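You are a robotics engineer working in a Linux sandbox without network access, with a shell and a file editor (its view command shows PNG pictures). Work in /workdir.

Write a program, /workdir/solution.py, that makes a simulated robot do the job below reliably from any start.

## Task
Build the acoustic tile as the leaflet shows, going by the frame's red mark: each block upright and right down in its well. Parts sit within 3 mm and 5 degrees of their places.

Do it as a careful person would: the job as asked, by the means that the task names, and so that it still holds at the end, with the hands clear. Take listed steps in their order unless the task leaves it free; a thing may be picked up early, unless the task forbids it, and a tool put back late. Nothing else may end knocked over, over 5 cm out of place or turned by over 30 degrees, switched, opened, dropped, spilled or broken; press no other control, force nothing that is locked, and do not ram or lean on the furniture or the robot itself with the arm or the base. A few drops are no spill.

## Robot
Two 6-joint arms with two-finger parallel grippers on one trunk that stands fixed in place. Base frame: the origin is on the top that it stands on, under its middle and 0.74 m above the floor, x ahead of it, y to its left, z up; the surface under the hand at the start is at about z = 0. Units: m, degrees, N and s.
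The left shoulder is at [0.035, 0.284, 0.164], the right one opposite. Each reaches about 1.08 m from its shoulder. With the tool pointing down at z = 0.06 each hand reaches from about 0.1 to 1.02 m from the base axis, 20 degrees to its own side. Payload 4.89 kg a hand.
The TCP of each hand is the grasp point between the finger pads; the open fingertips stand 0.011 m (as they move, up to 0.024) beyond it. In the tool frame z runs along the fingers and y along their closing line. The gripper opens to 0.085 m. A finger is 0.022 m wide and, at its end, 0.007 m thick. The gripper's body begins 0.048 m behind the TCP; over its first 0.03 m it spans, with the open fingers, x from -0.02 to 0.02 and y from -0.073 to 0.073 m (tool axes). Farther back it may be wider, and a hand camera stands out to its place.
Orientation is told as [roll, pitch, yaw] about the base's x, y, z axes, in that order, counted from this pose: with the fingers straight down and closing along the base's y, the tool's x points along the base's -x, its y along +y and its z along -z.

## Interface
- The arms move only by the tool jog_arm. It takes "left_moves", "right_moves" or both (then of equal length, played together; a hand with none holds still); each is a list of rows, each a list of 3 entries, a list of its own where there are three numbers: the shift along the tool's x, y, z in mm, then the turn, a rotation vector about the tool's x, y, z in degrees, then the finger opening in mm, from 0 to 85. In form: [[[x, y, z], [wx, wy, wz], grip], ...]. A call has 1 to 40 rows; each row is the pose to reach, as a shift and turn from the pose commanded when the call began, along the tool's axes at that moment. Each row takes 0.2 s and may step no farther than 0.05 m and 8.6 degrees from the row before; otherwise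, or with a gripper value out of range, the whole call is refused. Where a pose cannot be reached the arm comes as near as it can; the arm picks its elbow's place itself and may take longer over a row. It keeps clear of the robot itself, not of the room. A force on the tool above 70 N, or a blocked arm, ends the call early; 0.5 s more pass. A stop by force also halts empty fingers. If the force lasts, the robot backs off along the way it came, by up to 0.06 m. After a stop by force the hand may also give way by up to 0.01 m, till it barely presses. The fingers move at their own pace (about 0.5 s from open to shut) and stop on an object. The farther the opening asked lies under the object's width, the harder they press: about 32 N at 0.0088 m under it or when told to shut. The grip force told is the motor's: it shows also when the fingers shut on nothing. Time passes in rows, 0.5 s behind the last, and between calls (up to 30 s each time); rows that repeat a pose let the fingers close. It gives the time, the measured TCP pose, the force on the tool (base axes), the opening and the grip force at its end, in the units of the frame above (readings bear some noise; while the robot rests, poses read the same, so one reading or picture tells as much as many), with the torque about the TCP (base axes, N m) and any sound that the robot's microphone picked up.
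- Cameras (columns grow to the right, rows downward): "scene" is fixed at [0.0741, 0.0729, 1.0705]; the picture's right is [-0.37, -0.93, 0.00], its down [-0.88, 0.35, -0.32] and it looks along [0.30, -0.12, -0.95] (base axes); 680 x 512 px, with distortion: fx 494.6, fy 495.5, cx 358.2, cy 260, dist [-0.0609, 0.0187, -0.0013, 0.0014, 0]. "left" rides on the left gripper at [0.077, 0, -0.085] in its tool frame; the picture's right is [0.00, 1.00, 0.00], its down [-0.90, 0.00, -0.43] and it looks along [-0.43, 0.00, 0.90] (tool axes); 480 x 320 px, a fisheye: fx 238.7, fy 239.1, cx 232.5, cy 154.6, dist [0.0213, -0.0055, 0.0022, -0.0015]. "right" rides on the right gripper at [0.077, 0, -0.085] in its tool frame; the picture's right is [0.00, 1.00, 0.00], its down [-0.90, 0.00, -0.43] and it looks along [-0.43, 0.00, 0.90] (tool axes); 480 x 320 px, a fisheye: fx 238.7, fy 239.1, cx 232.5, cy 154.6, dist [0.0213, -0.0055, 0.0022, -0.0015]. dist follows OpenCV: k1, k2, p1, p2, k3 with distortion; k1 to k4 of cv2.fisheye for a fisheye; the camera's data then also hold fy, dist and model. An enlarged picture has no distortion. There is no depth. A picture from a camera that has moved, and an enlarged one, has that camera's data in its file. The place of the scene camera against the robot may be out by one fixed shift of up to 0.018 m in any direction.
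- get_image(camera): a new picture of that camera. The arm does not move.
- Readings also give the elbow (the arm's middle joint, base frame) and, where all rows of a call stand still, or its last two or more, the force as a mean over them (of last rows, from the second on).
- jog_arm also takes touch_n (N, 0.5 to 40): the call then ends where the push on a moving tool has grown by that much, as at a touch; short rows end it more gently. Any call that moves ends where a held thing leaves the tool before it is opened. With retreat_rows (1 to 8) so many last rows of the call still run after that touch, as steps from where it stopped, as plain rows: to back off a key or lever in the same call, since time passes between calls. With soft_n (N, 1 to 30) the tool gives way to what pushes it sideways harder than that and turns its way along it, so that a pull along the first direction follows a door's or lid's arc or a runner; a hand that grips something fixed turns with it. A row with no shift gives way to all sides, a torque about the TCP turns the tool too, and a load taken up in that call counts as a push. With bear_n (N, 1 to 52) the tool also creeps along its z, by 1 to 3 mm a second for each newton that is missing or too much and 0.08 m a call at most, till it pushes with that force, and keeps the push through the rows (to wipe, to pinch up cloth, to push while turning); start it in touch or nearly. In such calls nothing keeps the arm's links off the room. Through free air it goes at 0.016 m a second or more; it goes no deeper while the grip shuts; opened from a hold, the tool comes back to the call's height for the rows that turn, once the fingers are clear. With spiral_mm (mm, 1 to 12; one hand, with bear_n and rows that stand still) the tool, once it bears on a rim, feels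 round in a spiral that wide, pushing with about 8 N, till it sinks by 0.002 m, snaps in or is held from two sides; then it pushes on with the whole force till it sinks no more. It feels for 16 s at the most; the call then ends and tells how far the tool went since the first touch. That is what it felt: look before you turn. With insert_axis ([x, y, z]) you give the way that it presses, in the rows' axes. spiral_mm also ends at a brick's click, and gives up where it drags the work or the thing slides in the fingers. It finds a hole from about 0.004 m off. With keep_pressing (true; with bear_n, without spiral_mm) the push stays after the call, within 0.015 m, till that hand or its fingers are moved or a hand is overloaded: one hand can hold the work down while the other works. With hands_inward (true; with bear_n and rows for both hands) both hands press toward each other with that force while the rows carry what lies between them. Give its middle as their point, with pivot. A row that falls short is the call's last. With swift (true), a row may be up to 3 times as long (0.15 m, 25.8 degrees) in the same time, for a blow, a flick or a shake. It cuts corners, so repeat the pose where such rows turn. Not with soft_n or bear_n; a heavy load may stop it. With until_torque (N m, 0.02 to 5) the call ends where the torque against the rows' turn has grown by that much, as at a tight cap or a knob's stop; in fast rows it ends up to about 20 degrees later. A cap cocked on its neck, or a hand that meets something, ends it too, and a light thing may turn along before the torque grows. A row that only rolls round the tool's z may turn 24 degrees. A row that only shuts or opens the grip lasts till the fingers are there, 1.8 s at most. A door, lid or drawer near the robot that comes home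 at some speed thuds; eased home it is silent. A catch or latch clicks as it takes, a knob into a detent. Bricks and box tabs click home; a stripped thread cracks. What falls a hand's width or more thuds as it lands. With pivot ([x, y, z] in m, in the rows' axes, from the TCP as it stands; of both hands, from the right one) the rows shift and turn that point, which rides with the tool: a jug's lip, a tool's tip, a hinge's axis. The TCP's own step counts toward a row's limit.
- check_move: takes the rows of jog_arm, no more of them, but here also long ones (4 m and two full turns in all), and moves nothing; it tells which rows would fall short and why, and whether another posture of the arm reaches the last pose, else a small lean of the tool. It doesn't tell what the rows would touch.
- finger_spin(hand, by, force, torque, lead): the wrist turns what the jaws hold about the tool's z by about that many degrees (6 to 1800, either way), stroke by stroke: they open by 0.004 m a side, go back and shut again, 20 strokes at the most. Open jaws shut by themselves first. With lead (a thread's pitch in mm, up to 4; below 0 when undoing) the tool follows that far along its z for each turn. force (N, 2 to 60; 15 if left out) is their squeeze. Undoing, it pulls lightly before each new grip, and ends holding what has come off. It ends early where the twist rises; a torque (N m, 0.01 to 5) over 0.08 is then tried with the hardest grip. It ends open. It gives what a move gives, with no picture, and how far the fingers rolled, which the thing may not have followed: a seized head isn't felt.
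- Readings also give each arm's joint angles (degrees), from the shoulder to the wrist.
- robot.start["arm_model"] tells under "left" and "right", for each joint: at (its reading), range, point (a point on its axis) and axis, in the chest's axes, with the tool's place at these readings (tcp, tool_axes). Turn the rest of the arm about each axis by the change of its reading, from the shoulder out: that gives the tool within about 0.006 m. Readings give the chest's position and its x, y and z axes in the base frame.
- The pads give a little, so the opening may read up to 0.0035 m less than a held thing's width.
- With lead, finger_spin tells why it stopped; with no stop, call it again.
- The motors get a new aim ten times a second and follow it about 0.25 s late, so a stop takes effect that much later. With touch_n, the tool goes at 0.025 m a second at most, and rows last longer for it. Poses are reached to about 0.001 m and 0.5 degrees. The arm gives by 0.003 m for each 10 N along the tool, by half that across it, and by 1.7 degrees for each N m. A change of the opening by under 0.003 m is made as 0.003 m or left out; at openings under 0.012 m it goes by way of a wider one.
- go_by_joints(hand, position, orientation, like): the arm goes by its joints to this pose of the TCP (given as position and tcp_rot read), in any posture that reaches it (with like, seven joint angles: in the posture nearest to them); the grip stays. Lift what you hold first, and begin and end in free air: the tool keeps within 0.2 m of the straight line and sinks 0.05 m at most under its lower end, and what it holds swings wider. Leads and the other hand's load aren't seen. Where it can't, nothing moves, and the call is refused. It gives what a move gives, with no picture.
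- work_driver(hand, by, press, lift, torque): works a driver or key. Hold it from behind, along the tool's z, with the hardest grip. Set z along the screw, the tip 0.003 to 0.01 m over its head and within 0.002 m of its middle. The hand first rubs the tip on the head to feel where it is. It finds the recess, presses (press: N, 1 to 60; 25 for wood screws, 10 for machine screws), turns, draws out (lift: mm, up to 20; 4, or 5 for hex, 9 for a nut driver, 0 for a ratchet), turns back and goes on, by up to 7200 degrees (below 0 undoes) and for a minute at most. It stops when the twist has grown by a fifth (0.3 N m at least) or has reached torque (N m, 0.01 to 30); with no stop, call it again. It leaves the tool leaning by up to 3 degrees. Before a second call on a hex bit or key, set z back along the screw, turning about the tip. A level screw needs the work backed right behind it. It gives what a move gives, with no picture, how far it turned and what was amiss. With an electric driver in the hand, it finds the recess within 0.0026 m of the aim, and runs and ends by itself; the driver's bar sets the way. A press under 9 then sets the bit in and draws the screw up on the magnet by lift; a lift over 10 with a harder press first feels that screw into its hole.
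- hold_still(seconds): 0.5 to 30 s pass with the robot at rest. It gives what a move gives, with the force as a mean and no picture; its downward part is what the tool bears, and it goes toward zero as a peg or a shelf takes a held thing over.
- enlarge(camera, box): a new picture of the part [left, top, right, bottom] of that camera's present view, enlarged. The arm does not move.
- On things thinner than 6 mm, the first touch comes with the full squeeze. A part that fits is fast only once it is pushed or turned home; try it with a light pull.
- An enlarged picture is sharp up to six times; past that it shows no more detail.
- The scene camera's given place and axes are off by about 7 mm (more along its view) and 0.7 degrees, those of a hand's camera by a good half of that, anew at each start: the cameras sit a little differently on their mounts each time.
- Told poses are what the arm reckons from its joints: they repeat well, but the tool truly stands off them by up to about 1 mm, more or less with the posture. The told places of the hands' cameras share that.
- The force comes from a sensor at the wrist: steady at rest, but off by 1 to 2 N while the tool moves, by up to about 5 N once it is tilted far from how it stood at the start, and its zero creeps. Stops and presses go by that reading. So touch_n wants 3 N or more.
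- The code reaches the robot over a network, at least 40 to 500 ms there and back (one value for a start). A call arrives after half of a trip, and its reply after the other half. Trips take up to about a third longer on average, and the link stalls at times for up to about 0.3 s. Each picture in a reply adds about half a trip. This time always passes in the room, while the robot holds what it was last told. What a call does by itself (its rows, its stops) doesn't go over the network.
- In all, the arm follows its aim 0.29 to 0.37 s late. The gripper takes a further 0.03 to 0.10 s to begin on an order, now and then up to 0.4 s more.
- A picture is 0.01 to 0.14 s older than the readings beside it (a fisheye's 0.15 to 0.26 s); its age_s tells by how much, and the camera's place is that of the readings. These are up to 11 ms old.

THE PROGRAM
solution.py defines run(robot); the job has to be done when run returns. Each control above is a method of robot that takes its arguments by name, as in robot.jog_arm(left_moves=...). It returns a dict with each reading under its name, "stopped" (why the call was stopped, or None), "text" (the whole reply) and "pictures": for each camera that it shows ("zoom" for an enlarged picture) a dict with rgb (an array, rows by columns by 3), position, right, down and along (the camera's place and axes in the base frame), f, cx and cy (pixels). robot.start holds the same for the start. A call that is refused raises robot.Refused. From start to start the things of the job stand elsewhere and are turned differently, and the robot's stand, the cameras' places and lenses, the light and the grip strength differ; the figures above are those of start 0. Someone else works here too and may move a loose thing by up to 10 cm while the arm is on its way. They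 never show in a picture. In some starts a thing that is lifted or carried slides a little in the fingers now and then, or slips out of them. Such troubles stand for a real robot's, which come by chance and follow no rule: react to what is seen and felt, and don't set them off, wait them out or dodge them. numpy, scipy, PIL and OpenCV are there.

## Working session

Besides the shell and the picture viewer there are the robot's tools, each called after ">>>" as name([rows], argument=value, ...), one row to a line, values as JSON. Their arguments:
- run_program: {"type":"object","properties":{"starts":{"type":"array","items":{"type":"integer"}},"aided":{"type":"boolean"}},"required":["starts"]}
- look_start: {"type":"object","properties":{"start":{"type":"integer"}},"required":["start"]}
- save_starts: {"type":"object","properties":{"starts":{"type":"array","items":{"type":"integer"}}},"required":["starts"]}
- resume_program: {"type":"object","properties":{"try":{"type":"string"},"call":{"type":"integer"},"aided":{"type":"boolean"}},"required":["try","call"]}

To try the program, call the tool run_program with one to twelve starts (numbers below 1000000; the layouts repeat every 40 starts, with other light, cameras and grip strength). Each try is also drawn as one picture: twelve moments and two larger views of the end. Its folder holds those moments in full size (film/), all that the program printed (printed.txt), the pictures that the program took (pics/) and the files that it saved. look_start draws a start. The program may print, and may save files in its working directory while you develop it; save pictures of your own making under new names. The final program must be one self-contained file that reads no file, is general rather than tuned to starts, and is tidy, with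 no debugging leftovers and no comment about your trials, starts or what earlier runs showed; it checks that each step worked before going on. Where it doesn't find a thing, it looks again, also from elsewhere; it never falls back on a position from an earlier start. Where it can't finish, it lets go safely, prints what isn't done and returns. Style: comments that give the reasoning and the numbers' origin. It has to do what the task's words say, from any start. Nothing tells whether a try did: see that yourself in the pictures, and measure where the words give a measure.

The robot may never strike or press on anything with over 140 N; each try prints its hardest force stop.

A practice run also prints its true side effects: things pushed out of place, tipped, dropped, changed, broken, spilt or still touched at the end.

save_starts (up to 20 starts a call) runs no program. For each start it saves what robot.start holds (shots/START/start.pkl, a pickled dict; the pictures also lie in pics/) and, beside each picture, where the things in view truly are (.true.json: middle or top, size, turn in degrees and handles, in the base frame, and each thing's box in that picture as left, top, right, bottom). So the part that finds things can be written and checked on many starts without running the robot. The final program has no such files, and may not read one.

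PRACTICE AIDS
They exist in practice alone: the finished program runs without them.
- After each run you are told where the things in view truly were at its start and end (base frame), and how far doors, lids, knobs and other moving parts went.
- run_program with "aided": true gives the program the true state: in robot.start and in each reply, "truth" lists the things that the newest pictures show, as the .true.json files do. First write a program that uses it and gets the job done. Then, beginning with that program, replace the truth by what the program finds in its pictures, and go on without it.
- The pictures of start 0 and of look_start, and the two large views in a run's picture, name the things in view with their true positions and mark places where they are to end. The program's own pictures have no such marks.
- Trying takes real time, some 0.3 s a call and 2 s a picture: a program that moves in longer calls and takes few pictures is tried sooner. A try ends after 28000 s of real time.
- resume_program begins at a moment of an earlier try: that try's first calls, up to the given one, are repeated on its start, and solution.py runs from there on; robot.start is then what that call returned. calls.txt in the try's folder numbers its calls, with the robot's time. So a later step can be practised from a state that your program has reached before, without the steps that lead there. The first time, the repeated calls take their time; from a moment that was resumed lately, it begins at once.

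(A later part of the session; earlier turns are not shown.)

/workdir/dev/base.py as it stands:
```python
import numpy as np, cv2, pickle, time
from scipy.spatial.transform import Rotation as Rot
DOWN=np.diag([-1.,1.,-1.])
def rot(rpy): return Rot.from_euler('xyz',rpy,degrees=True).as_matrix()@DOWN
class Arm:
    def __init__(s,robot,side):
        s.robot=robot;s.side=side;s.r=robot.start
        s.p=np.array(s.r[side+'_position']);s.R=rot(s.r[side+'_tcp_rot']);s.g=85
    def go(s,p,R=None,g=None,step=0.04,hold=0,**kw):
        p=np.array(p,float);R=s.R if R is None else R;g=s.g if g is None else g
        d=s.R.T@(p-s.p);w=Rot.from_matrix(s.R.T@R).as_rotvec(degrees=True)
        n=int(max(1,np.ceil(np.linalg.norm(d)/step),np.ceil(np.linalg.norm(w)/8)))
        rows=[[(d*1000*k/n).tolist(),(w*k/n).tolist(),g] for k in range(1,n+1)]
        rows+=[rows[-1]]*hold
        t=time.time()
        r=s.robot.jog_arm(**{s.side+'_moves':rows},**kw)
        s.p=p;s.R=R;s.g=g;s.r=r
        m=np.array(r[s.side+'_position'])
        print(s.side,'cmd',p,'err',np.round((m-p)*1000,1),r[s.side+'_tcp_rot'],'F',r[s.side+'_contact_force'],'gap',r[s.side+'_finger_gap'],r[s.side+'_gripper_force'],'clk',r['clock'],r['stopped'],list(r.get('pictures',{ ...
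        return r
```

>>> run_program(starts=[0], aided=true)

```text
start 0: the program ran to its end; ended at 26 s after 16 calls; force stops 0; side effects: none; picture: runs/004_start0/film.png
truly, at the start (base frame, m): cream block middle [0.34, 0.31, 0.02], turned -85.0 degrees; cream block middle [0.263, 0.39, 0.02], turned -90.0 degrees; cream block middle [0.34, -0.23, 0.02], turned -84.0 degrees; cream block middle [0.263, -0.39, 0.02], turned -95.0 degrees; orange block middle [0.34, 0.39, 0.03], turned -89.0 degrees; orange block middle [0.263, 0.23, 0.03], turned -92.0 degrees; orange block middle [0.34, -0.39, 0.03], turned -86.0 degrees; orange block middle [0.263, -0.23, 0.03], turned -94.0 degrees; blue block middle [0.417, 0.31, 0.04], turned -86.0 degrees; blue block middle [0.34, 0.23, 0.04], turned -89.0 degrees; blue block middle [0.417, -0.23, 0.04], turned -85.0 degrees; blue block middle [0.34, -0.31, 0.04], turned -90.0 degrees; brown block middle [0.417, 0.39, 0.05], turned -91.0 degrees; brown block middle [0.417, 0.23, 0.05], turned -87.0 degrees; brown block middle [0.417, -0.31, 0.05], turned -84.0 degrees; brown block middle [0.417, -0.39, 0.05], turned -92.0 degrees
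truly, at the end (base frame, m): cream block middle [0.34, 0.31, 0.02], turned -85.0 degrees; cream block middle [0.263, 0.39, 0.02], turned -90.0 degrees; cream block middle [0.34, -0.23, 0.02], turned -84.0 degrees; cream block middle [0.263, -0.39, 0.02], turned -95.0 degrees; orange block middle [0.34, 0.39, 0.03], turned -89.0 degrees; orange block middle [0.263, 0.23, 0.03], turned -92.0 degrees; orange block middle [0.34, -0.39, 0.03], turned -86.0 degrees; orange block middle [0.263, -0.23, 0.03], turned -94.0 degrees; blue block middle [0.417, 0.31, 0.04], turned -86.0 degrees; blue block middle [0.34, 0.23, 0.04], turned -89.0 degrees; blue block middle [0.417, -0.23, 0.04], turned -85.0 degrees; blue block middle [0.34, -0.31, 0.04], turned -90.0 degrees; brown block middle [0.417, 0.39, 0.05], turned -91.0 degrees; brown block middle [0.417, 0.23, 0.05], turned -87.0 degrees; brown block middle [0.417, -0.31, 0.05], turned -84.0 degrees; brown block middle [0.417, -0.39, 0.05], turned -92.0 degrees
left cmd [0.4 0.2 0.3] err [-0.7  0.9  0.6] [-0.1, -0.2, 0.0] F [0.1, -0.6, 0.2] gap 0.0852 0.1 clk 1.6 None [] 2.6
clock: 1.6
left_position: [0.3993, 0.2009, 0.3006]
left_tcp_rot: [-0.1, -0.2, 0.0]
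left_contact_force: [0.1, -0.6, 0.2]
left_torque: [0.09, 0.02, -0.02]
left_finger_gap: 0.0852
left_gripper_force: 0.1
left_joint angles: [13.5, -15.0, 0.0, 109.8, 94.9, 90.0, 13.5]
left_elbow: [-0.0489, 0.4391, 0.5742]
right_position: [0.6083, -0.3122, 0.3319]
right_tcp_rot: [0.0, 0.0, 0.0]
right_contact_force: [0.4, 0.0, 0.1]
right_torque: [0.0, 0.05, 0.0]
right_finger_gap: 0.0852
right_gripper_force: 0.0
right_joint angles: [-2.8, 6.9, 0.0, 84.9, 91.7, 90.0, -2.7]
right_elbow: [0.1111, -0.415, 0.5859]
left joints allow a turn about the tool's z of: [180.0, -160.0]
chest position: [-0.0001, -0.0002, 0.1642]
chest axes: [[1.0, 0.0, 0.0], [0.0, 1.0, 0.0], [0.0, 0.0, 1.0]]
left cmd [0.35 0.   0.25] err [-0.6 -0.1  0.1] [0.2, 0.0, 0.0] F [-0.4, 0.1, 0.4] gap 0.0852 0.0 clk 3.6 None [] 3.0
taken
1.56 times; it has an f, cx and cy of its own
{'position': array([2.730e-01, 3.000e-04, 3.354e-01]), 'right': array([ 5.e-04,  1.e+00, -7.e-04]), 'down': array([ 9.025e-01, -2.000e-04,  4.306e-01]), 'along': array([ 4.306e-01, -8.000e-04, -9.025e-01]), 'f': 372.1, 'cx': 221.4, 'cy': 356.7, 'age_s': 0.182, 'rgb': (480, 480, 3)}
left cmd [0.36 0.   0.28] err [-0.4  0.6  0.3] [-0.3, -29.9, 0.1] F [-0.6, 0.7, -0.1] gap 0.0852 0.0 clk 6.0 None [] 2.2
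left cmd [0.37 0.   0.15] err [-1.1 -0.   0.1] [0.1, 0.0, -0.1] F [-0.2, 0.1, 0.6] gap 0.0852 0.0 clk 8.8 None [] 2.7
left cmd [0.37 0.   0.15] err [-1.   0.1  0.2] [0.0, -0.1, -0.1] F [0.0, 0.1, 0.8] gap 0.04 0.0 clk 11.2 None [] 3.3
left cmd [0.34 0.   0.15] err [-0.4  0.5  0. ] [-0.1, 0.1, 89.9] F [0.1, -0.2, 0.1] gap 0.0852 0.1 clk 14.5 None [] 5.6
left cmd [0.34 0.   0.15] err [-0.5  0.4 -0.1] [0.1, -0.1, -0.1] F [0.5, -0.1, 0.6] gap 0.0852 0.1 clk 17.8 None [] 5.2
left cmd [0.34 0.   0.15] err [-0.4  0.3  0.3] [0.1, -0.2, -90.2] F [0.1, 0.0, 0.5] gap 0.0852 0.1 clk 21.1 None [] 5.8
left cmd [0.34 0.31 0.25] err [-0.3  0.2 -0.1] [0.0, 0.1, 0.0] F [-0.3, -1.1, -0.1] gap 0.0852 0.1 clk 24.4 None [] 4.6
left cmd [0.34 0.31 0.13] err [-0.7 -0.1 -0.3] [-0.1, 0.2, 0.0] F [-0.6, 0.2, 0.8] gap 0.0852 0.1 clk 25.8 None [] 2.9
```

```bash
cd /workdir; ls -R runs/004_start0; cat runs/004_start0/calls.txt | cut -c1-200
```

```text
runs/004_start0:
calls.txt
film
film.png
log.pkl
pics
printed.txt
solution.py

runs/004_start0/film:
00_0s.png
01_0s.png
02_6s.png
03_6s.png
04_11s.png
05_11s.png
06_18s.png
07_18s.png
08_24s.png
09_24s.png
10_26s.png
11_26s.png

runs/004_start0/pics:
000_left.json
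000_left.png
000_right.json
000_right.png
000_scene.json
000_scene.png
003_left.json
003_left.png
004_zoom.json
004_zoom.png
007_zoom.json
007_zoom.png
008_zoom.json
008_zoom.png
009_zoom.json
009_zoom.png
011_zoom.json
011_zoom.png
1 1.6 s jog_arm
2 3.6 s jog_arm
3 3.9 s get_image
4 4.3 s enlarge
5 6.0 s jog_arm
6 6.3 s enlarge
7 6.6 s enlarge
8 7.0 s enlarge
9 8.8 s jog_arm
10 9.0 s enlarge
11 11.2 s jog_arm
12 14.5 s jog_arm
13 17.8 s jog_arm
14 21.1 s jog_arm
15 24.4 s jog_arm
16 25.8 s jog_arm
```

```bash
cd /workdir/runs/004_start0/pics; python3 -c "
import cv2,numpy as np
ims=[cv2.imread(f) for f in ['003_left.png','004_zoom.png','007_zoom.png','008_zoom.png','009_zoom.png','011_zoom.png']]
print([i.shape for i in ims])
ims=[cv2.copyMakeBorder(i,0,480-i.shape[0],0,480-i.shape[1],0) for i in ims]
cv2.imwrite('/tmp/a.png',np.vstack([np.hstack(ims[:3]),np.hstack(ims[3:])]))
"; cat 00[789]_zoom.json 011_zoom.json
```

```text
[(320, 480, 3), (480, 480, 3), (480, 480, 3), (480, 480, 3), (480, 480, 3), (480, 480, 3)]
{"position": [0.251, 0.0006, 0.3154], "right": [0.0005, 1.0, -0.0039], "down": [0.5662, 0.0029, 0.8243], "along": [0.8243, -0.0026, -0.5662], "f": 233.0, "cx": 245.2, "cy": 322.5, "age_s": 0.189}{"position": [0.2511, 0.0006, 0.3155], "right": [0.0006, 1.0, -0.0036], "down": [0.5666, 0.0027, 0.824], "along": [0.824, -0.0026, -0.5666], "f": 440.6, "cx": 463.7, "cy": 479.4, "age_s": 0.161}{"position": [0.2511, 0.0006, 0.3155], "right": [0.0007, 1.0, -0.0037], "down": [0.5667, 0.0026, 0.8239], "along": [0.8239, -0.0027, -0.5667], "f": 449.7, "cx": 27.0, "cy": 481.1, "age_s": 0.165}{"position": [0.2922, -0.0, 0.2353], "right": [0.0014, 1.0, 0.0003], "down": [0.902, -0.0013, 0.4317], "along": [0.4317, -0.0003, -0.902], "f": 306.1, "cx": 222.8, "cy": 340.7, "age_s":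 0.16}
```

View /tmp/a.png

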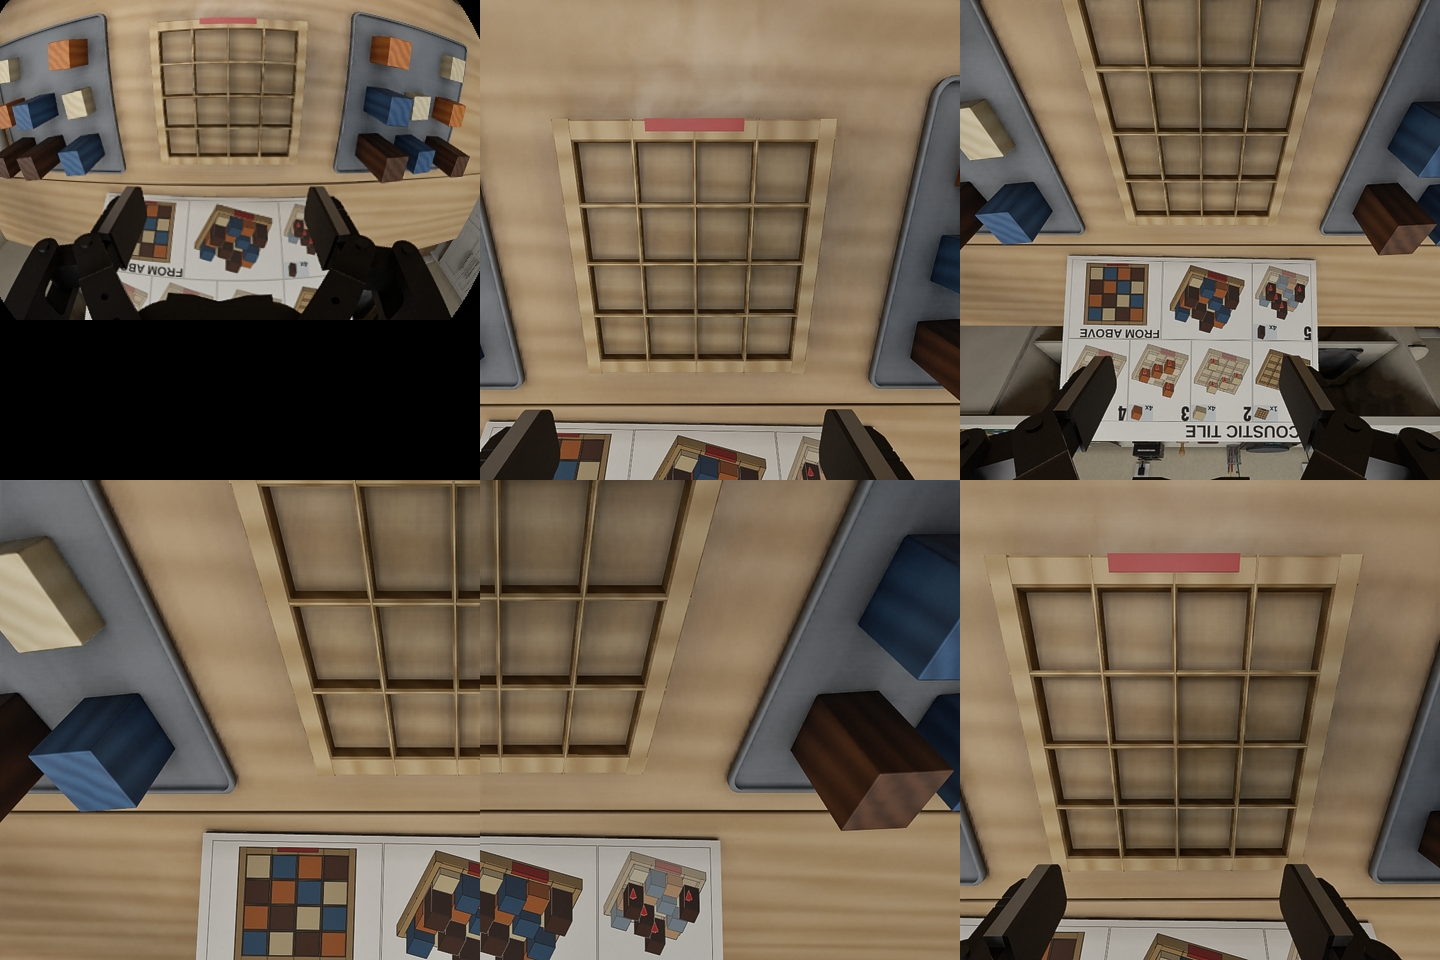

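```bash
cd /workdir; cat dev/base.py > solution.py; cat >> solution.py <<'E'
def run(robot):
    L=Arm(robot,'left');Rr=Arm(robot,'right');log={}
    def z(n,cam,box):
        r=robot.enlarge(camera=cam,box=box);log[n]=r;p=r['pictures']['zoom'];print(n,box,r['text'],p['f'],p['cx'],p['cy'],p['rgb'].shape)
    def g(n,cam):
        r=robot.get_image(camera=cam);log[n]=r
    L.go([0.40,0.2,0.30],rot([0,0,0]))
    L.go([0.40,0.0,0.30],rot([0,-40,0]))
    g('leaf','left')
    z('leafA','left',[110,50,250,190]);z('leafB','left',[220,50,360,190])
    for k,(p,o) in enumerate([([0.37,0,0.15],[0,0,0]),([0.34,0.02,0.15],[0,0,90]),([0.34,-0.02,0.15],[0,0,-90]),([0.33,0,0.13],[0,-20,0]),([0.31,0,0.07],[0,0,0])]):
        L.go(p,rot(o),hold=2)
        g(f'fr{k}f','left')
        z(f'fr{k}','left',[100,0,380,280])
        z(f'fr{k}z','left',[180,60,300,180])
    z('full','left',[0,0,480,320])
    z('tiny','left',[200,100,260,160])
    z('bottom','left',[130,120,330,320])
    # gripper from the side
    L.go([0.33,0.06,0.20],rot([0,0,90]))
    Rr.go([0.40,-0.3,0.30])
    Rr.go([0.33,-0.15,0.17],rot([0,0,90]))
    Rr.go([0.33,-0.15,0.17],Rot.from_euler('x',55,degrees=True).as_matrix()@rot([0,0,90]))
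    for gap in (85,60,50,40,0):
        L.go(L.p,g=gap,hold=3)
        z(f'grip{gap}','right',[130,10,330,210])
        g(f'gripown{gap}','left')
    pickle.dump(log,open('log.pkl','wb'))
E
```

```text
(no output)
```

>>> run_program(starts=[0], aided=true)

```text
start 0: the program ran to its end; ended at 52 s after 47 calls; force stops 0; side effects: none; picture: runs/005_start0/film.png
truly, at the start (base frame, m): cream block middle [0.34, 0.31, 0.02], turned -85.0 degrees; cream block middle [0.263, 0.39, 0.02], turned -90.0 degrees; cream block middle [0.34, -0.23, 0.02], turned -84.0 degrees; cream block middle [0.263, -0.39, 0.02], turned -95.0 degrees; orange block middle [0.34, 0.39, 0.03], turned -89.0 degrees; orange block middle [0.263, 0.23, 0.03], turned -92.0 degrees; orange block middle [0.34, -0.39, 0.03], turned -86.0 degrees; orange block middle [0.263, -0.23, 0.03], turned -94.0 degrees; blue block middle [0.417, 0.31, 0.04], turned -86.0 degrees; blue block middle [0.34, 0.23, 0.04], turned -89.0 degrees; blue block middle [0.417, -0.23, 0.04], turned -85.0 degrees; blue block middle [0.34, -0.31, 0.04], turned -90.0 degrees; brown block middle [0.417, 0.39, 0.05], turned -91.0 degrees; brown block middle [0.417, 0.23, 0.05], turned -87.0 degrees; brown block middle [0.417, -0.31, 0.05], turned -84.0 degrees; brown block middle [0.417, -0.39, 0.05], turned -92.0 degrees
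truly, at the end (base frame, m): cream block middle [0.34, 0.31, 0.02], turned -85.0 degrees; cream block middle [0.263, 0.39, 0.02], turned -90.0 degrees; cream block middle [0.34, -0.23, 0.02], turned -84.0 degrees; cream block middle [0.263, -0.39, 0.02], turned -95.0 degrees; orange block middle [0.34, 0.39, 0.03], turned -89.0 degrees; orange block middle [0.263, 0.23, 0.03], turned -92.0 degrees; orange block middle [0.34, -0.39, 0.03], turned -86.0 degrees; orange block middle [0.263, -0.23, 0.03], turned -94.0 degrees; blue block middle [0.417, 0.31, 0.04], turned -86.0 degrees; blue block middle [0.34, 0.23, 0.04], turned -89.0 degrees; blue block middle [0.417, -0.23, 0.04], turned -85.0 degrees; blue block middle [0.34, -0.31, 0.04], turned -90.0 degrees; brown block middle [0.417, 0.39, 0.05], turned -91.0 degrees; brown block middle [0.417, 0.23, 0.05], turned -87.0 degrees; brown block middle [0.417, -0.31, 0.05], turned -84.0 degrees; tile frame middle [0.34, 0.0, 0.015], turned -90.0 degrees
3, -0.1] gap 0.0852 0.0 clk 23.3 None [] 5.7
fr3 [100, 0, 380, 280] 1.28 times; it has an f, cx and cy of its own 306.1 222.8 272.1 (480, 480, 3)
fr3z [180, 60, 300, 180] 3.72 times; it has an f, cx and cy of its own 887.3 208.7 381.1 (480, 480, 3)
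left cmd [0.31 0.   0.07] err [-0.4 -0.1  0.6] [0.0, 0.1, -0.1] F [-0.6, -0.1, 0.6] gap 0.0852 0.1 clk 26.3 None [] 2.8
fr4 [100, 0, 380, 280] 1.28 times; it has an f, cx and cy of its own 306.1 222.8 272.1 (480, 480, 3)
fr4z [180, 60, 300, 180] 3.72 times; it has an f, cx and cy of its own 887.3 208.7 381.1 (480, 480, 3)
full [0, 0, 480, 320] 0.47 times; it has an f, cx and cy of its own 111.9 239.8 239.8 (480, 480, 3)
tiny [200, 100, 260, 160] 7.50 times; it has an f, cx and cy of its own 1790.6 259.5 428.9 (480, 480, 3)
bottom [130, 120, 330, 320] 1.89 times; it has an f, cx and cy of its own 450.6 246.7 75.8 (480, 480, 3)
left cmd [0.33 0.06 0.2 ] err [-0.3  0.3  0.1] [0.0, 0.2, 90.1] F [-0.3, -0.2, -0.1] gap 0.0852 0.0 clk 31.8 None [] 4.4
right cmd [ 0.4 -0.3  0.3] err [ 0.1  0.1 -0.4] [0.0, -0.1, -0.1] F [0.2, -0.3, 0.9] gap 0.0852 0.0 clk 33.8 None [] 3.4
right cmd [ 0.33 -0.15  0.17] err [-0.1 -0.7 -0.4] [-0.1, 0.0, 90.3] F [0.7, -0.3, 0.8] gap 0.0852 0.1 clk 37.1 None [] 4.9
right cmd [ 0.33 -0.15  0.17] err [-0.2 -0.4  0. ] [0.1, -54.9, 89.8] F [-0.1, -1.1, 1.7] gap 0.0852 0.0 clk 39.4 None [] 3.8
left cmd [0.33 0.06 0.2 ] err [-0.3  0.   0.1] [0.0, 0.1, 90.0] F [-0.1, -0.2, -0.1] gap 0.0852 0.0 clk 41.1 None [] 2.2
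grip85 [130, 10, 330, 210] 1.98 times; it has an f, cx and cy of its own 472.4 246.8 354.5 (480, 480, 3)
left cmd [0.33 0.06 0.2 ] err [-0.3  0.   0. ] [0.0, 0.1, 90.0] F [-0.3, -0.2, 0.0] gap 0.0604 0.1 clk 43.6 None [] 2.4
grip60 [130, 10, 330, 210] 1.98 times; it has an f, cx and cy of its own 472.4 246.8 354.5 (480, 480, 3)
left cmd [0.33 0.06 0.2 ] err [-0.3  0.   0. ] [0.0, 0.1, 90.0] F [-0.1, -0.3, -0.3] gap 0.0504 0.0 clk 46.2 None [] 2.6
grip50 [130, 10, 330, 210] 1.98 times; it has an f, cx and cy of its own 472.4 246.8 354.5 (480, 480, 3)
left cmd [0.33 0.06 0.2 ] err [-0.3  0.1  0. ] [0.0, 0.1, 90.0] F [-0.2, -0.2, 0.1] gap 0.0404 0.1 clk 48.8 None [] 2.8
grip40 [130, 10, 330, 210] 1.98 times; it has an f, cx and cy of its own 472.4 246.8 354.5 (480, 480, 3)
left cmd [0.33 0.06 0.2 ] err [-0.3  0.1 -0.1] [0.0, 0.1, 90.0] F [-0.3, -0.3, -0.2] gap 0.0 22.8 clk 51.4 None [] 2.7
grip0 [130, 10, 330, 210] 1.98 times; it has an f, cx and cy of its own 472.4 246.8 354.5 (480, 480, 3)
```

```bash
cd /workdir; cat > dev/sheet.py <<'E'
import cv2,numpy as np
def sheet(ims,fn,cols=3,names=None):
    h=max(i.shape[0] for i in ims);w=max(i.shape[1] for i in ims)
    out=[]
    for k,i in enumerate(ims):
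        i=cv2.copyMakeBorder(np.ascontiguousarray(i),0,h-i.shape[0],0,w-i.shape[1],0)
        if names: cv2.putText(i,str(names[k]),(4,16),0,0.5,(0,255,0),1)
        out.append(i)
    while len(out)%cols: out.append(np.zeros_like(out[0]))
    cv2.imwrite(fn,np.vstack([np.hstack(out[r:r+cols]) for r in range(0,len(out),cols)])[:,:,::-1])
E
python3 -c "
import pickle,sys;sys.path.insert(0,'dev')
from sheet import *
log=pickle.load(open('runs/005_start0/log.pkl','rb'))
P=lambda n:list(log[n]['pictures'].values())[0]['rgb']
print(log['fr0']['truth'])
sheet([P('leafB')[::-1,::-1],P('leafA')[::-1,::-1],P('fr4z'),P('fr3z'),P('tiny'),P('bottom')],'/tmp/a.png')
sheet([P(n) for n in ['grip85','grip50','grip40','grip0','gripown50','gripown40']],'/tmp/b.png')
"
```

```text
[{'name': 'cream block', 'centre': [0.34, 0.31, 0.02], 'size': [0.04, 0.04, 0.03], 'yaw': -85.0, 'tilt': 0, 'foot_top_z': [0.005, 0.035]}, {'name': 'cream block', 'centre': [0.263, 0.39, 0.02], 'size': [0.04, 0.04, 0.03], 'yaw': -90.0, 'tilt': 0, 'foot_top_z': [0.005, 0.035]}, {'name': 'cream block', 'centre': [0.34, -0.23, 0.02], 'size': [0.04, 0.04, 0.03], 'yaw': -84.0, 'tilt': 0, 'foot_top_z': [0.005, 0.035]}, {'name': 'cream block', 'centre': [0.263, -0.39, 0.02], 'size': [0.04, 0.04, 0.03], 'yaw': -95.0, 'tilt': 0, 'foot_top_z': [0.005, 0.035]}, {'name': 'orange block', 'centre': [0.34, 0.39, 0.03], 'size': [0.04, 0.04, 0.05], 'yaw': -89.0, 'tilt': 0, 'foot_top_z': [0.005, 0.055]}, {'name': 'orange block', 'centre': [0.263, 0.23, 0.03], 'size': [0.04, 0.04, 0.05], 'yaw': -92.0, 'tilt': 0, 'foot_top_z': [0.005, 0.055]}, {'name': 'orange block', 'centre': [0.34, -0.39, 0.03], 'size': [0.04, 0.04, 0.05], 'yaw': -86.0, 'tilt': 0, 'foot_top_z': [0.005, 0.055]}, {'name': 'orange block', 'centre': [0.263, -0.23, 0.03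], 'size': [0.04, 0.04, 0.05], 'yaw': -94.0, 'tilt': 0, 'foot_top_z': [0.005, 0.055]}, {'name': 'blue block', 'centre': [0.417, 0.31, 0.04], 'size': [0.04, 0.04, 0.07], 'yaw': -86.0, 'tilt': 0, 'foot_top_z': [0.005, 0.075]}, {'name': 'blue block', 'centre': [0.34, 0.23, 0.04], 'size': [0.04, 0.04, 0.07], 'yaw': -89.0, 'tilt': 0, 'foot_top_z': [0.005, 0.075]}, {'name': 'blue block', 'centre': [0.417, -0.23, 0.04], 'size': [0.04, 0.04, 0.07], 'yaw': -85.0, 'tilt': 0, 'foot_top_z': [0.005, 0.075]}, {'name': 'blue block', 'centre': [0.34, -0.31, 0.04], 'size': [0.04, 0.04, 0.07], 'yaw': -90.0, 'tilt': 0, 'foot_top_z': [0.005, 0.075]}, {'name': 'brown block', 'centre': [0.417, 0.39, 0.05], 'size': [0.04, 0.04, 0.09], 'yaw': -91.0, 'tilt': 0, 'foot_top_z': [0.005, 0.095]}, {'name': 'brown block', 'centre': [0.417, 0.23, 0.05], 'size': [0.04, 0.04, 0.09], 'yaw': -87.0, 'tilt': 0, 'foot_top_z': [0.005, 0.095]}, {'name': 'brown block', 'centre': [0.417, -0.31, 0.05], 'size': [0.04, 0.04, 0.09], 'yaw': -84.0, 'tilt': 0, 'foot_top_z': [0.005, 0.095]}, {'name': 'brown block', 'centre': [0.417, -0.39, 0.05], 'size': [0.04, 0.04, 0.09], 'yaw': -92.0, 'tilt': 0, 'foot_top_z': [0.005, 0.095]}]
```

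View /tmp/a.png

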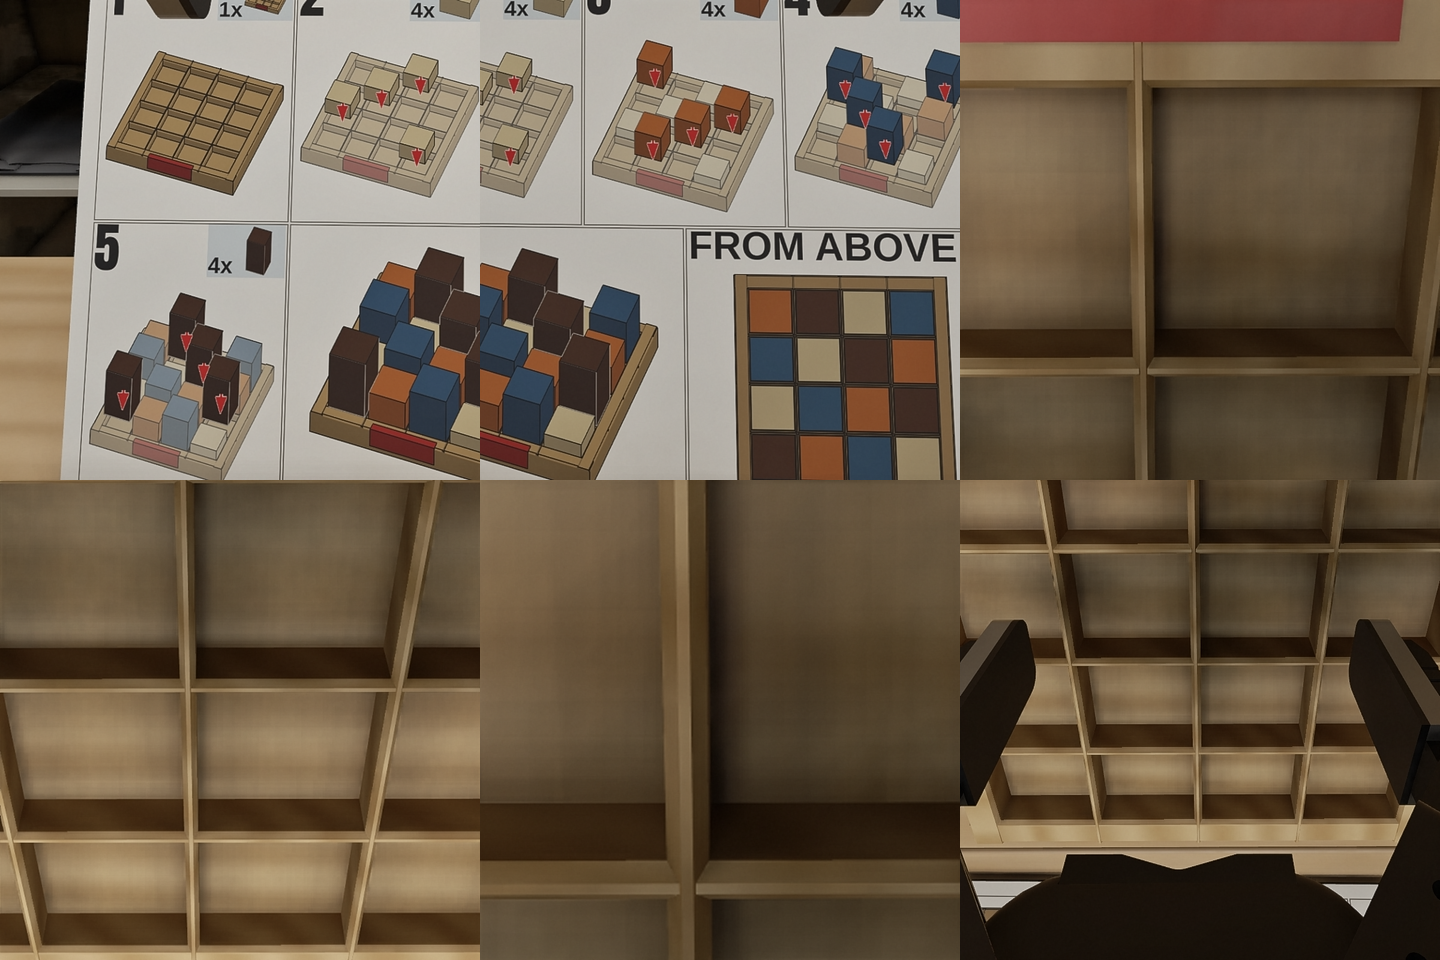

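View /tmp/b.png

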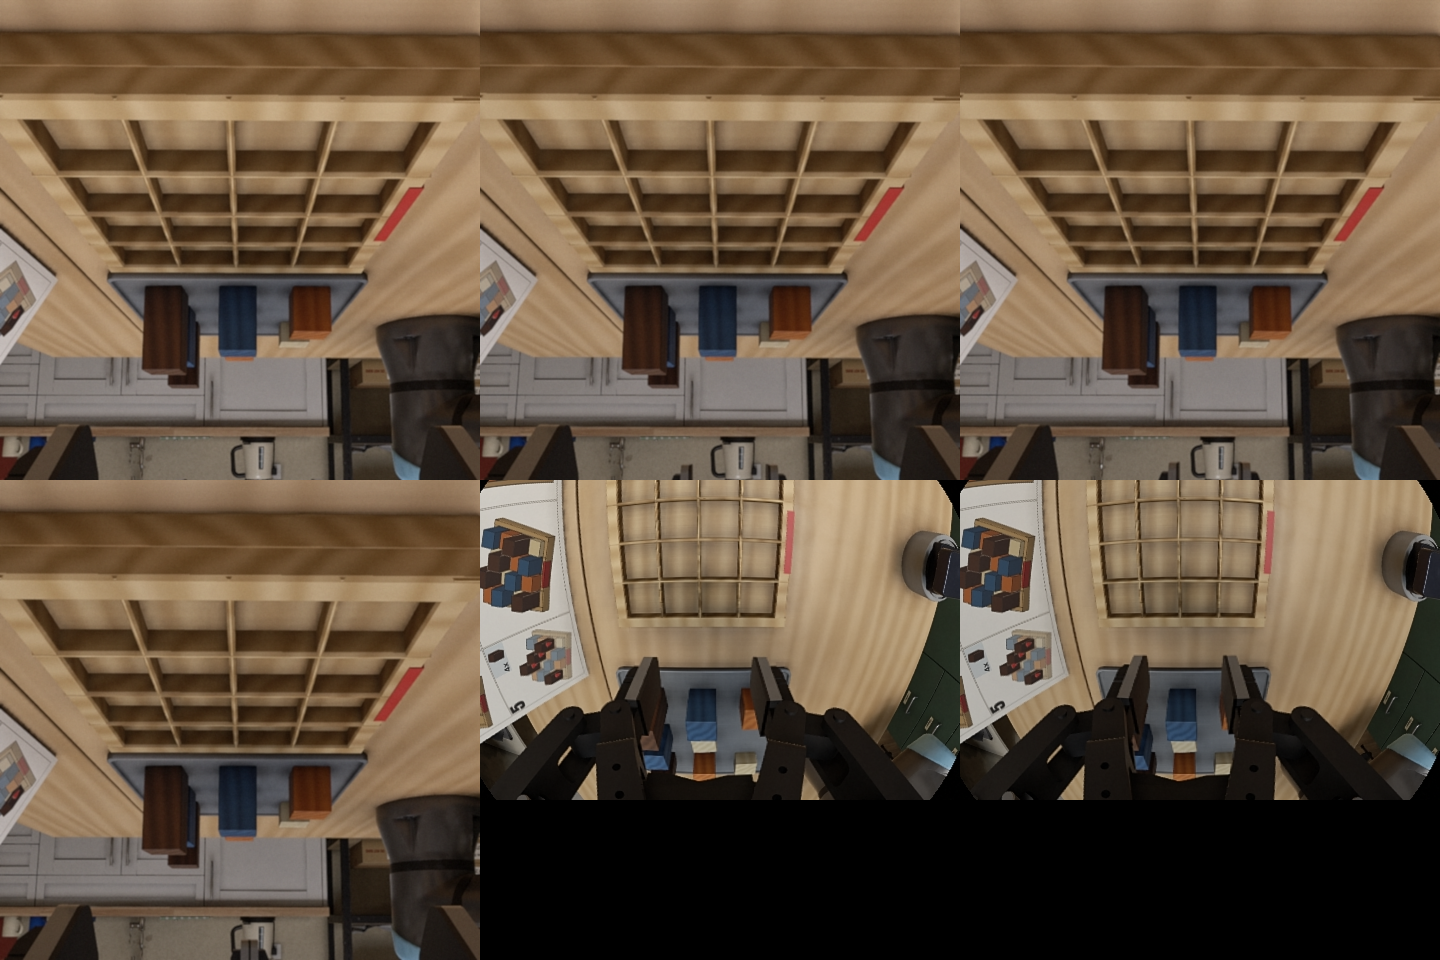

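```bash
cd /workdir; cat > dev/geo.py <<'E'
import numpy as np,cv2
def proj(p,P):
    P=np.asarray(P,float)-p['position']
    X=np.stack([P@p['right'],P@p['down'],P@p['along']],-1)
    x=X[...,0]/X[...,2];y=X[...,1]/X[...,2]
    k=p.get('dist')
    if p.get('model')=='fisheye':
        r=np.hypot(X[...,0],X[...,1]);th=np.arctan2(r,X[...,2]);td=th*(1+k[0]*th**2+k[1]*th**4+k[2]*th**6+k[3]*th**8)
        x=X[...,0]/r*td;y=X[...,1]/r*td
    elif k is not None:
        r2=x*x+y*y;g=1+k[0]*r2+k[1]*r2*r2+k[4]*r2**3
        x,y=x*g+2*k[2]*x*y+k[3]*(r2+2*x*x),y*g+k[2]*(r2+2*y*y)+2*k[3]*x*y
    return np.stack([p['f']*x+p['cx'],p.get('fy',p['f'])*y+p['cy']],-1)
def rect(p,c,half,res,z):
    t=np.arange(-half,half+1e-9,res)
    X,Y=np.meshgrid(c[0]-t,c[1]-t,indexing='ij')
    uv=proj(p,np.stack([X,Y,0*X+z],-1)).astype(np.float32)
    return cv2.remap(p['rgb'],uv[...,0],uv[...,1],cv2.INTER_CUBIC)
E
python3 -c "
import pickle,sys;sys.path.insert(0,'dev')
from sheet import *
from geo import *
log=pickle.load(open('runs/005_start0/log.pkl','rb'))
P=lambda n:list(log[n]['pictures'].values())[0]
for n in log:
    for t in log[n].get('truth',[]):
        if 'block' not in t['name']: print(n,t)
sheet([rect(P(n),[0.34,0],0.12,0.0005,0.03) for n in ['fr0','fr1','fr2','fr3','fr0f','grip85']],'/tmp/a.png')
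"; cat runs/005_start0/printed.txt | head -30 | cut -c1-200
```

```text
left cmd [0.4 0.2 0.3] err [-0.7  0.8  0.7] [-0.1, -0.2, 0.0] F [0.0, -0.4, 0.1] gap 0.0852 0.1 clk 1.6 None [] 2.4
left cmd [0.4 0.  0.3] err [-0.6  0.2  0.7] [0.2, -40.0, 0.0] F [0.2, 0.9, 0.3] gap 0.0852 0.0 clk 3.4 None [] 2.7
leafA [110, 50, 250, 190] 2.96 times; it has an f, cx and cy of its own 706.6 424.5 363.3 (480, 480, 3)
leafB [220, 50, 360, 190] 2.93 times; it has an f, cx and cy of its own 698.9 38.7 363.1 (480, 480, 3)
left cmd [0.37 0.   0.15] err [-0.7  0.   0.2] [-0.2, 0.0, 0.2] F [-0.2, -0.3, 0.7] gap 0.0852 0.0 clk 6.8 None [] 2.8
fr0 [100, 0, 380, 280] 1.28 times; it has an f, cx and cy of its own 306.1 222.8 272.1 (480, 480, 3)
fr0z [180, 60, 300, 180] 3.72 times; it has an f, cx and cy of its own 887.3 208.7 381.1 (480, 480, 3)
left cmd [0.34 0.02 0.15] err [0.2 0.6 0.1] [0.0, 0.1, 89.9] F [0.5, -0.2, 0.1] gap 0.0852 0.0 clk 11.6 None [] 4.5
fr1 [100, 0, 380, 280] 1.28 times; it has an f, cx and cy of its own 306.1 222.8 272.1 (480, 480, 3)
fr1z [180, 60, 300, 180] 3.72 times; it has an f, cx and cy of its own 887.3 208.7 381.1 (480, 480, 3)
left cmd [ 0.34 -0.02  0.15] err [-0.6  0.5 -0.1] [-0.1, 0.2, -89.8] F [0.3, 0.2, 0.6] gap 0.0852 0.0 clk 18.6 None [] 7.8
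fr2 [100, 0, 380, 280] 1.28 times; it has an f, cx and cy of its own 306.1 222.8 272.1 (480, 480, 3)
fr2z [180, 60, 300, 180] 3.72 times; it has an f, cx and cy of its own 887.3 208.7 381.1 (480, 480, 3)
left cmd [0.33 0.   0.13] err [-0.2  0.1  0.1] [-0.2, -20.0, -0.1] F [-0.3, -0.3, -0.1] gap 0.0852 0.0 clk 23.3 None [] 5.7
fr3 [100, 0, 380, 280] 1.28 times; it has an f, cx and cy of its own 306.1 222.8 272.1 (480, 480, 3)
fr3z [180, 60, 300, 180] 3.72 times; it has an f, cx and cy of its own 887.3 208.7 381.1 (480, 480, 3)
left cmd [0.31 0.   0.07] err [-0.4 -0.1  0.6] [0.0, 0.1, -0.1] F [-0.6, -0.1, 0.6] gap 0.0852 0.1 clk 26.3 None [] 2.8
fr4 [100, 0, 380, 280] 1.28 times; it has an f, cx and cy of its own 306.1 222.8 272.1 (480, 480, 3)
fr4z [180, 60, 300, 180] 3.72 times; it has an f, cx and cy of its own 887.3 208.7 381.1 (480, 480, 3)
full [0, 0, 480, 320] 0.47 times; it has an f, cx and cy of its own 111.9 239.8 239.8 (480, 480, 3)
tiny [200, 100, 260, 160] 7.50 times; it has an f, cx and cy of its own 1790.6 259.5 428.9 (480, 480, 3)
bottom [130, 120, 330, 320] 1.89 times; it has an f, cx and cy of its own 450.6 246.7 75.8 (480, 480, 3)
left cmd [0.33 0.06 0.2 ] err [-0.3  0.3  0.1] [0.0, 0.2, 90.1] F [-0.3, -0.2, -0.1] gap 0.0852 0.0 clk 31.8 None [] 4.4
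right cmd [ 0.4 -0.3  0.3] err [ 0.1  0.1 -0.4] [0.0, -0.1, -0.1] F [0.2, -0.3, 0.9] gap 0.0852 0.0 clk 33.8 None [] 3.4
right cmd [ 0.33 -0.15  0.17] err [-0.1 -0.7 -0.4] [-0.1, 0.0, 90.3] F [0.7, -0.3, 0.8] gap 0.0852 0.1 clk 37.1 None [] 4.9
right cmd [ 0.33 -0.15  0.17] err [-0.2 -0.4  0. ] [0.1, -54.9, 89.8] F [-0.1, -1.1, 1.7] gap 0.0852 0.0 clk 39.4 None [] 3.8
left cmd [0.33 0.06 0.2 ] err [-0.3  0.   0.1] [0.0, 0.1, 90.0] F [-0.1, -0.2, -0.1] gap 0.0852 0.0 clk 41.1 None [] 2.2
grip85 [130, 10, 330, 210] 1.98 times; it has an f, cx and cy of its own 472.4 246.8 354.5 (480, 480, 3)
left cmd [0.33 0.06 0.2 ] err [-0.3  0.   0. ] [0.0, 0.1, 90.0] F [-0.3, -0.2, 0.0] gap 0.0604 0.1 clk 43.6 None [] 2.4
grip60 [130, 10, 330, 210] 1.98 times; it has an f, cx and cy of its own 472.4 246.8 354.5 (480, 480, 3)
```

View /tmp/a.png

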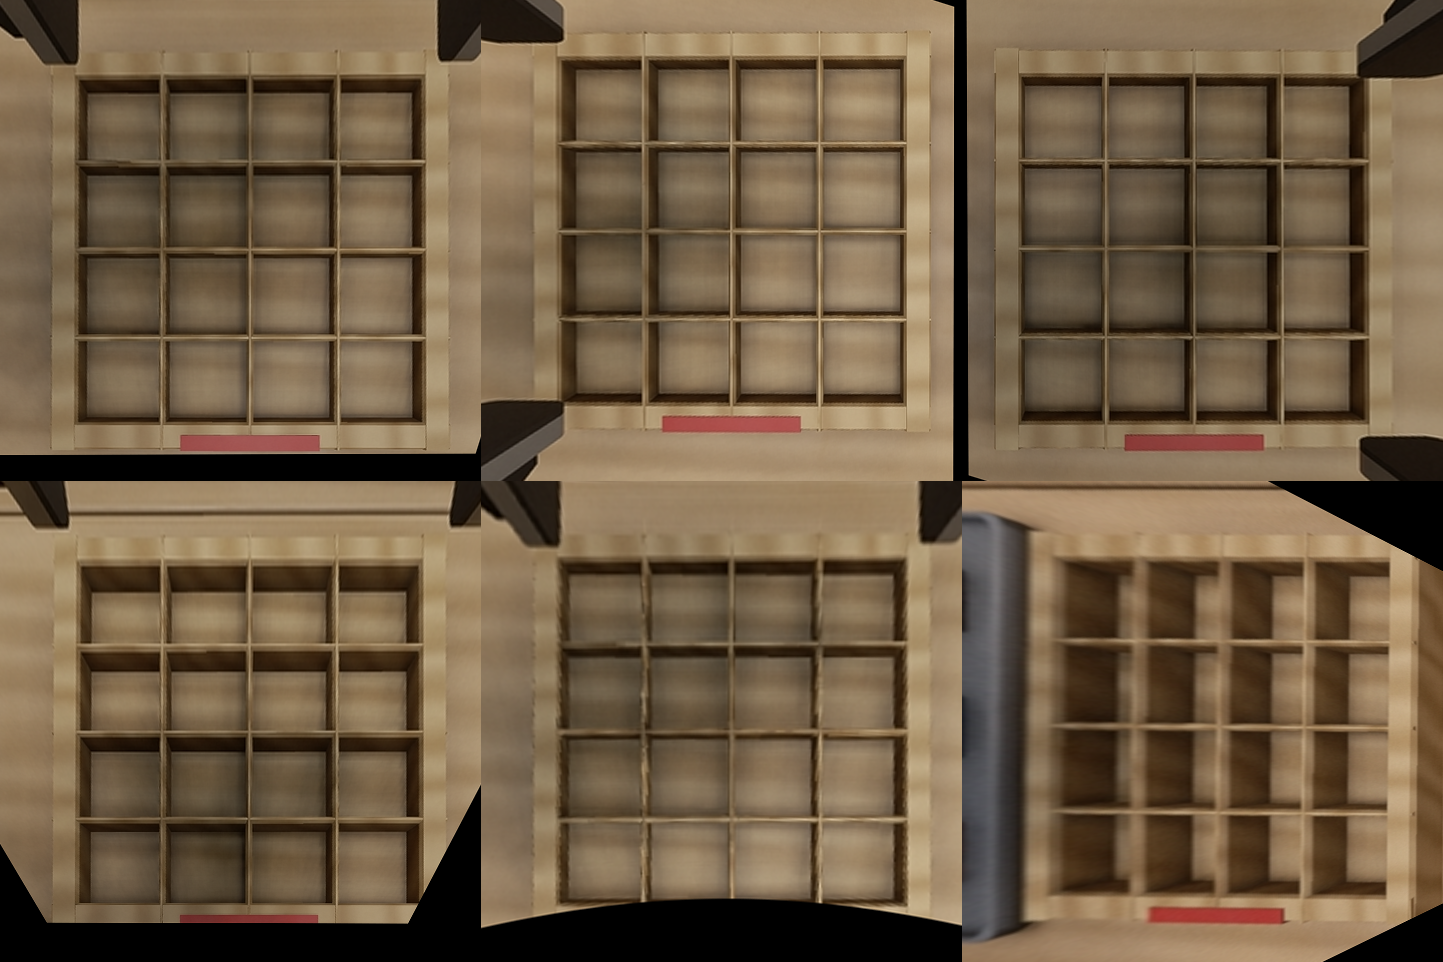

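```bash
cd /workdir; cat dev/base.py > solution.py; cat >> solution.py <<'E'
def run(robot):
    import os;print(os.cpu_count(),os.getcwd(),os.uname())
    L=Arm(robot,'left');Rr=Arm(robot,'right');log={}
    def z(n,cam,box):
        r=robot.enlarge(camera=cam,box=box);log[n]=r
    def chk(A,pts):
        rows=[]
        for p,R in pts:
            rows.append([(A.R.T@(np.array(p)-A.p)*1000).tolist(),Rot.from_matrix(A.R.T@R).as_rotvec(degrees=True).tolist(),55])
        t=time.time();r=robot.check_move(**{A.side+'_moves':rows});print('CHK',A.side,pts[-1][0],{k:v for k,v in r.items() if k!='text'},r['text'],round(time.time()-t,1))
    L.go([0.35,0.26,0.30]);Rr.go([0.36,-0.36,0.25])
    for yaw in (0,90,175,-90):
        chk(Rr,[([0.213,-0.44,0.2],rot([0,0,yaw])),([0.213,-0.44,0.045],rot([0,0,yaw]))])
    for yaw in (0,90,-90):
        chk(Rr,[([0.263,-0.44,0.2],rot([0,0,yaw])),([0.263,-0.44,0.045],rot([0,0,yaw]))])
    chk(L,[([0.213,-0.44,0.2],rot([0,0,0])),([0.213,-0.44,0.045],rot([0,0,0]))])
    # side views of the left gripper
    L.go([0.29,0.0,0.10],rot([0,0,90]))
    Rr.go([0.29,-0.20,0.17],rot([0,0,90]))
    Rr.go([0.29,-0.17,0.19],Rot.from_euler('x',55,degrees=True).as_matrix()@rot([0,0,90]))
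    for gap in (85,56,40):
        L.go(L.p,g=gap,hold=3)
        z(f'grip{gap}','right',[130,90,330,290])
    L.go(L.p,rot([0,0,0]),hold=2)
    z('side','right',[130,90,330,290])
    L.go(L.p,rot([0,0,-90]),g=56,hold=2)
    z('back','right',[130,90,330,290])
    Rr.go([0.33,-0.3,0.3],rot([0,0,90]))
    # fingertip reach: touch the rim of the frame and the well floor
    L.go([0.27,-0.05,0.09],rot([0,0,0]),g=0,hold=2)
    L.go([0.268,-0.028,0.07]);
    for d in (0.0003,0.0003,-0.0003,-0.0003):
        L.go(L.p+[d,d,0])
    L.go([0.268,-0.028,0.030],touch_n=4,step=0.003)
    r=robot.hold_still(seconds=0.6);print(r['left_position'],r['left_contact_force'])
    r=robot.jog_arm(left_moves=[[[0,0,-40],[0,0,0],0]]);print(r['left_position'],r['left_contact_force'])
    L.p=np.array(r['left_position'])
    L.go([0.268,-0.028,0.08]);L.go([0.14,0.1,0.08]);L.go([0.14,0.1,0.035],g=40,hold=2)
    L.go([0.14,0.1,0.018],touch_n=4,step=0.002)
    r=robot.hold_still(seconds=0.6);print(r['left_position'],r['left_contact_force'])
    r=robot.jog_arm(left_moves=[[[0,0,-40],[0,0,0],0]]);print(r['left_position'],r['left_contact_force'])
    pickle.dump(log,open('log.pkl','wb'))
E
```

```text
(no output)
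```

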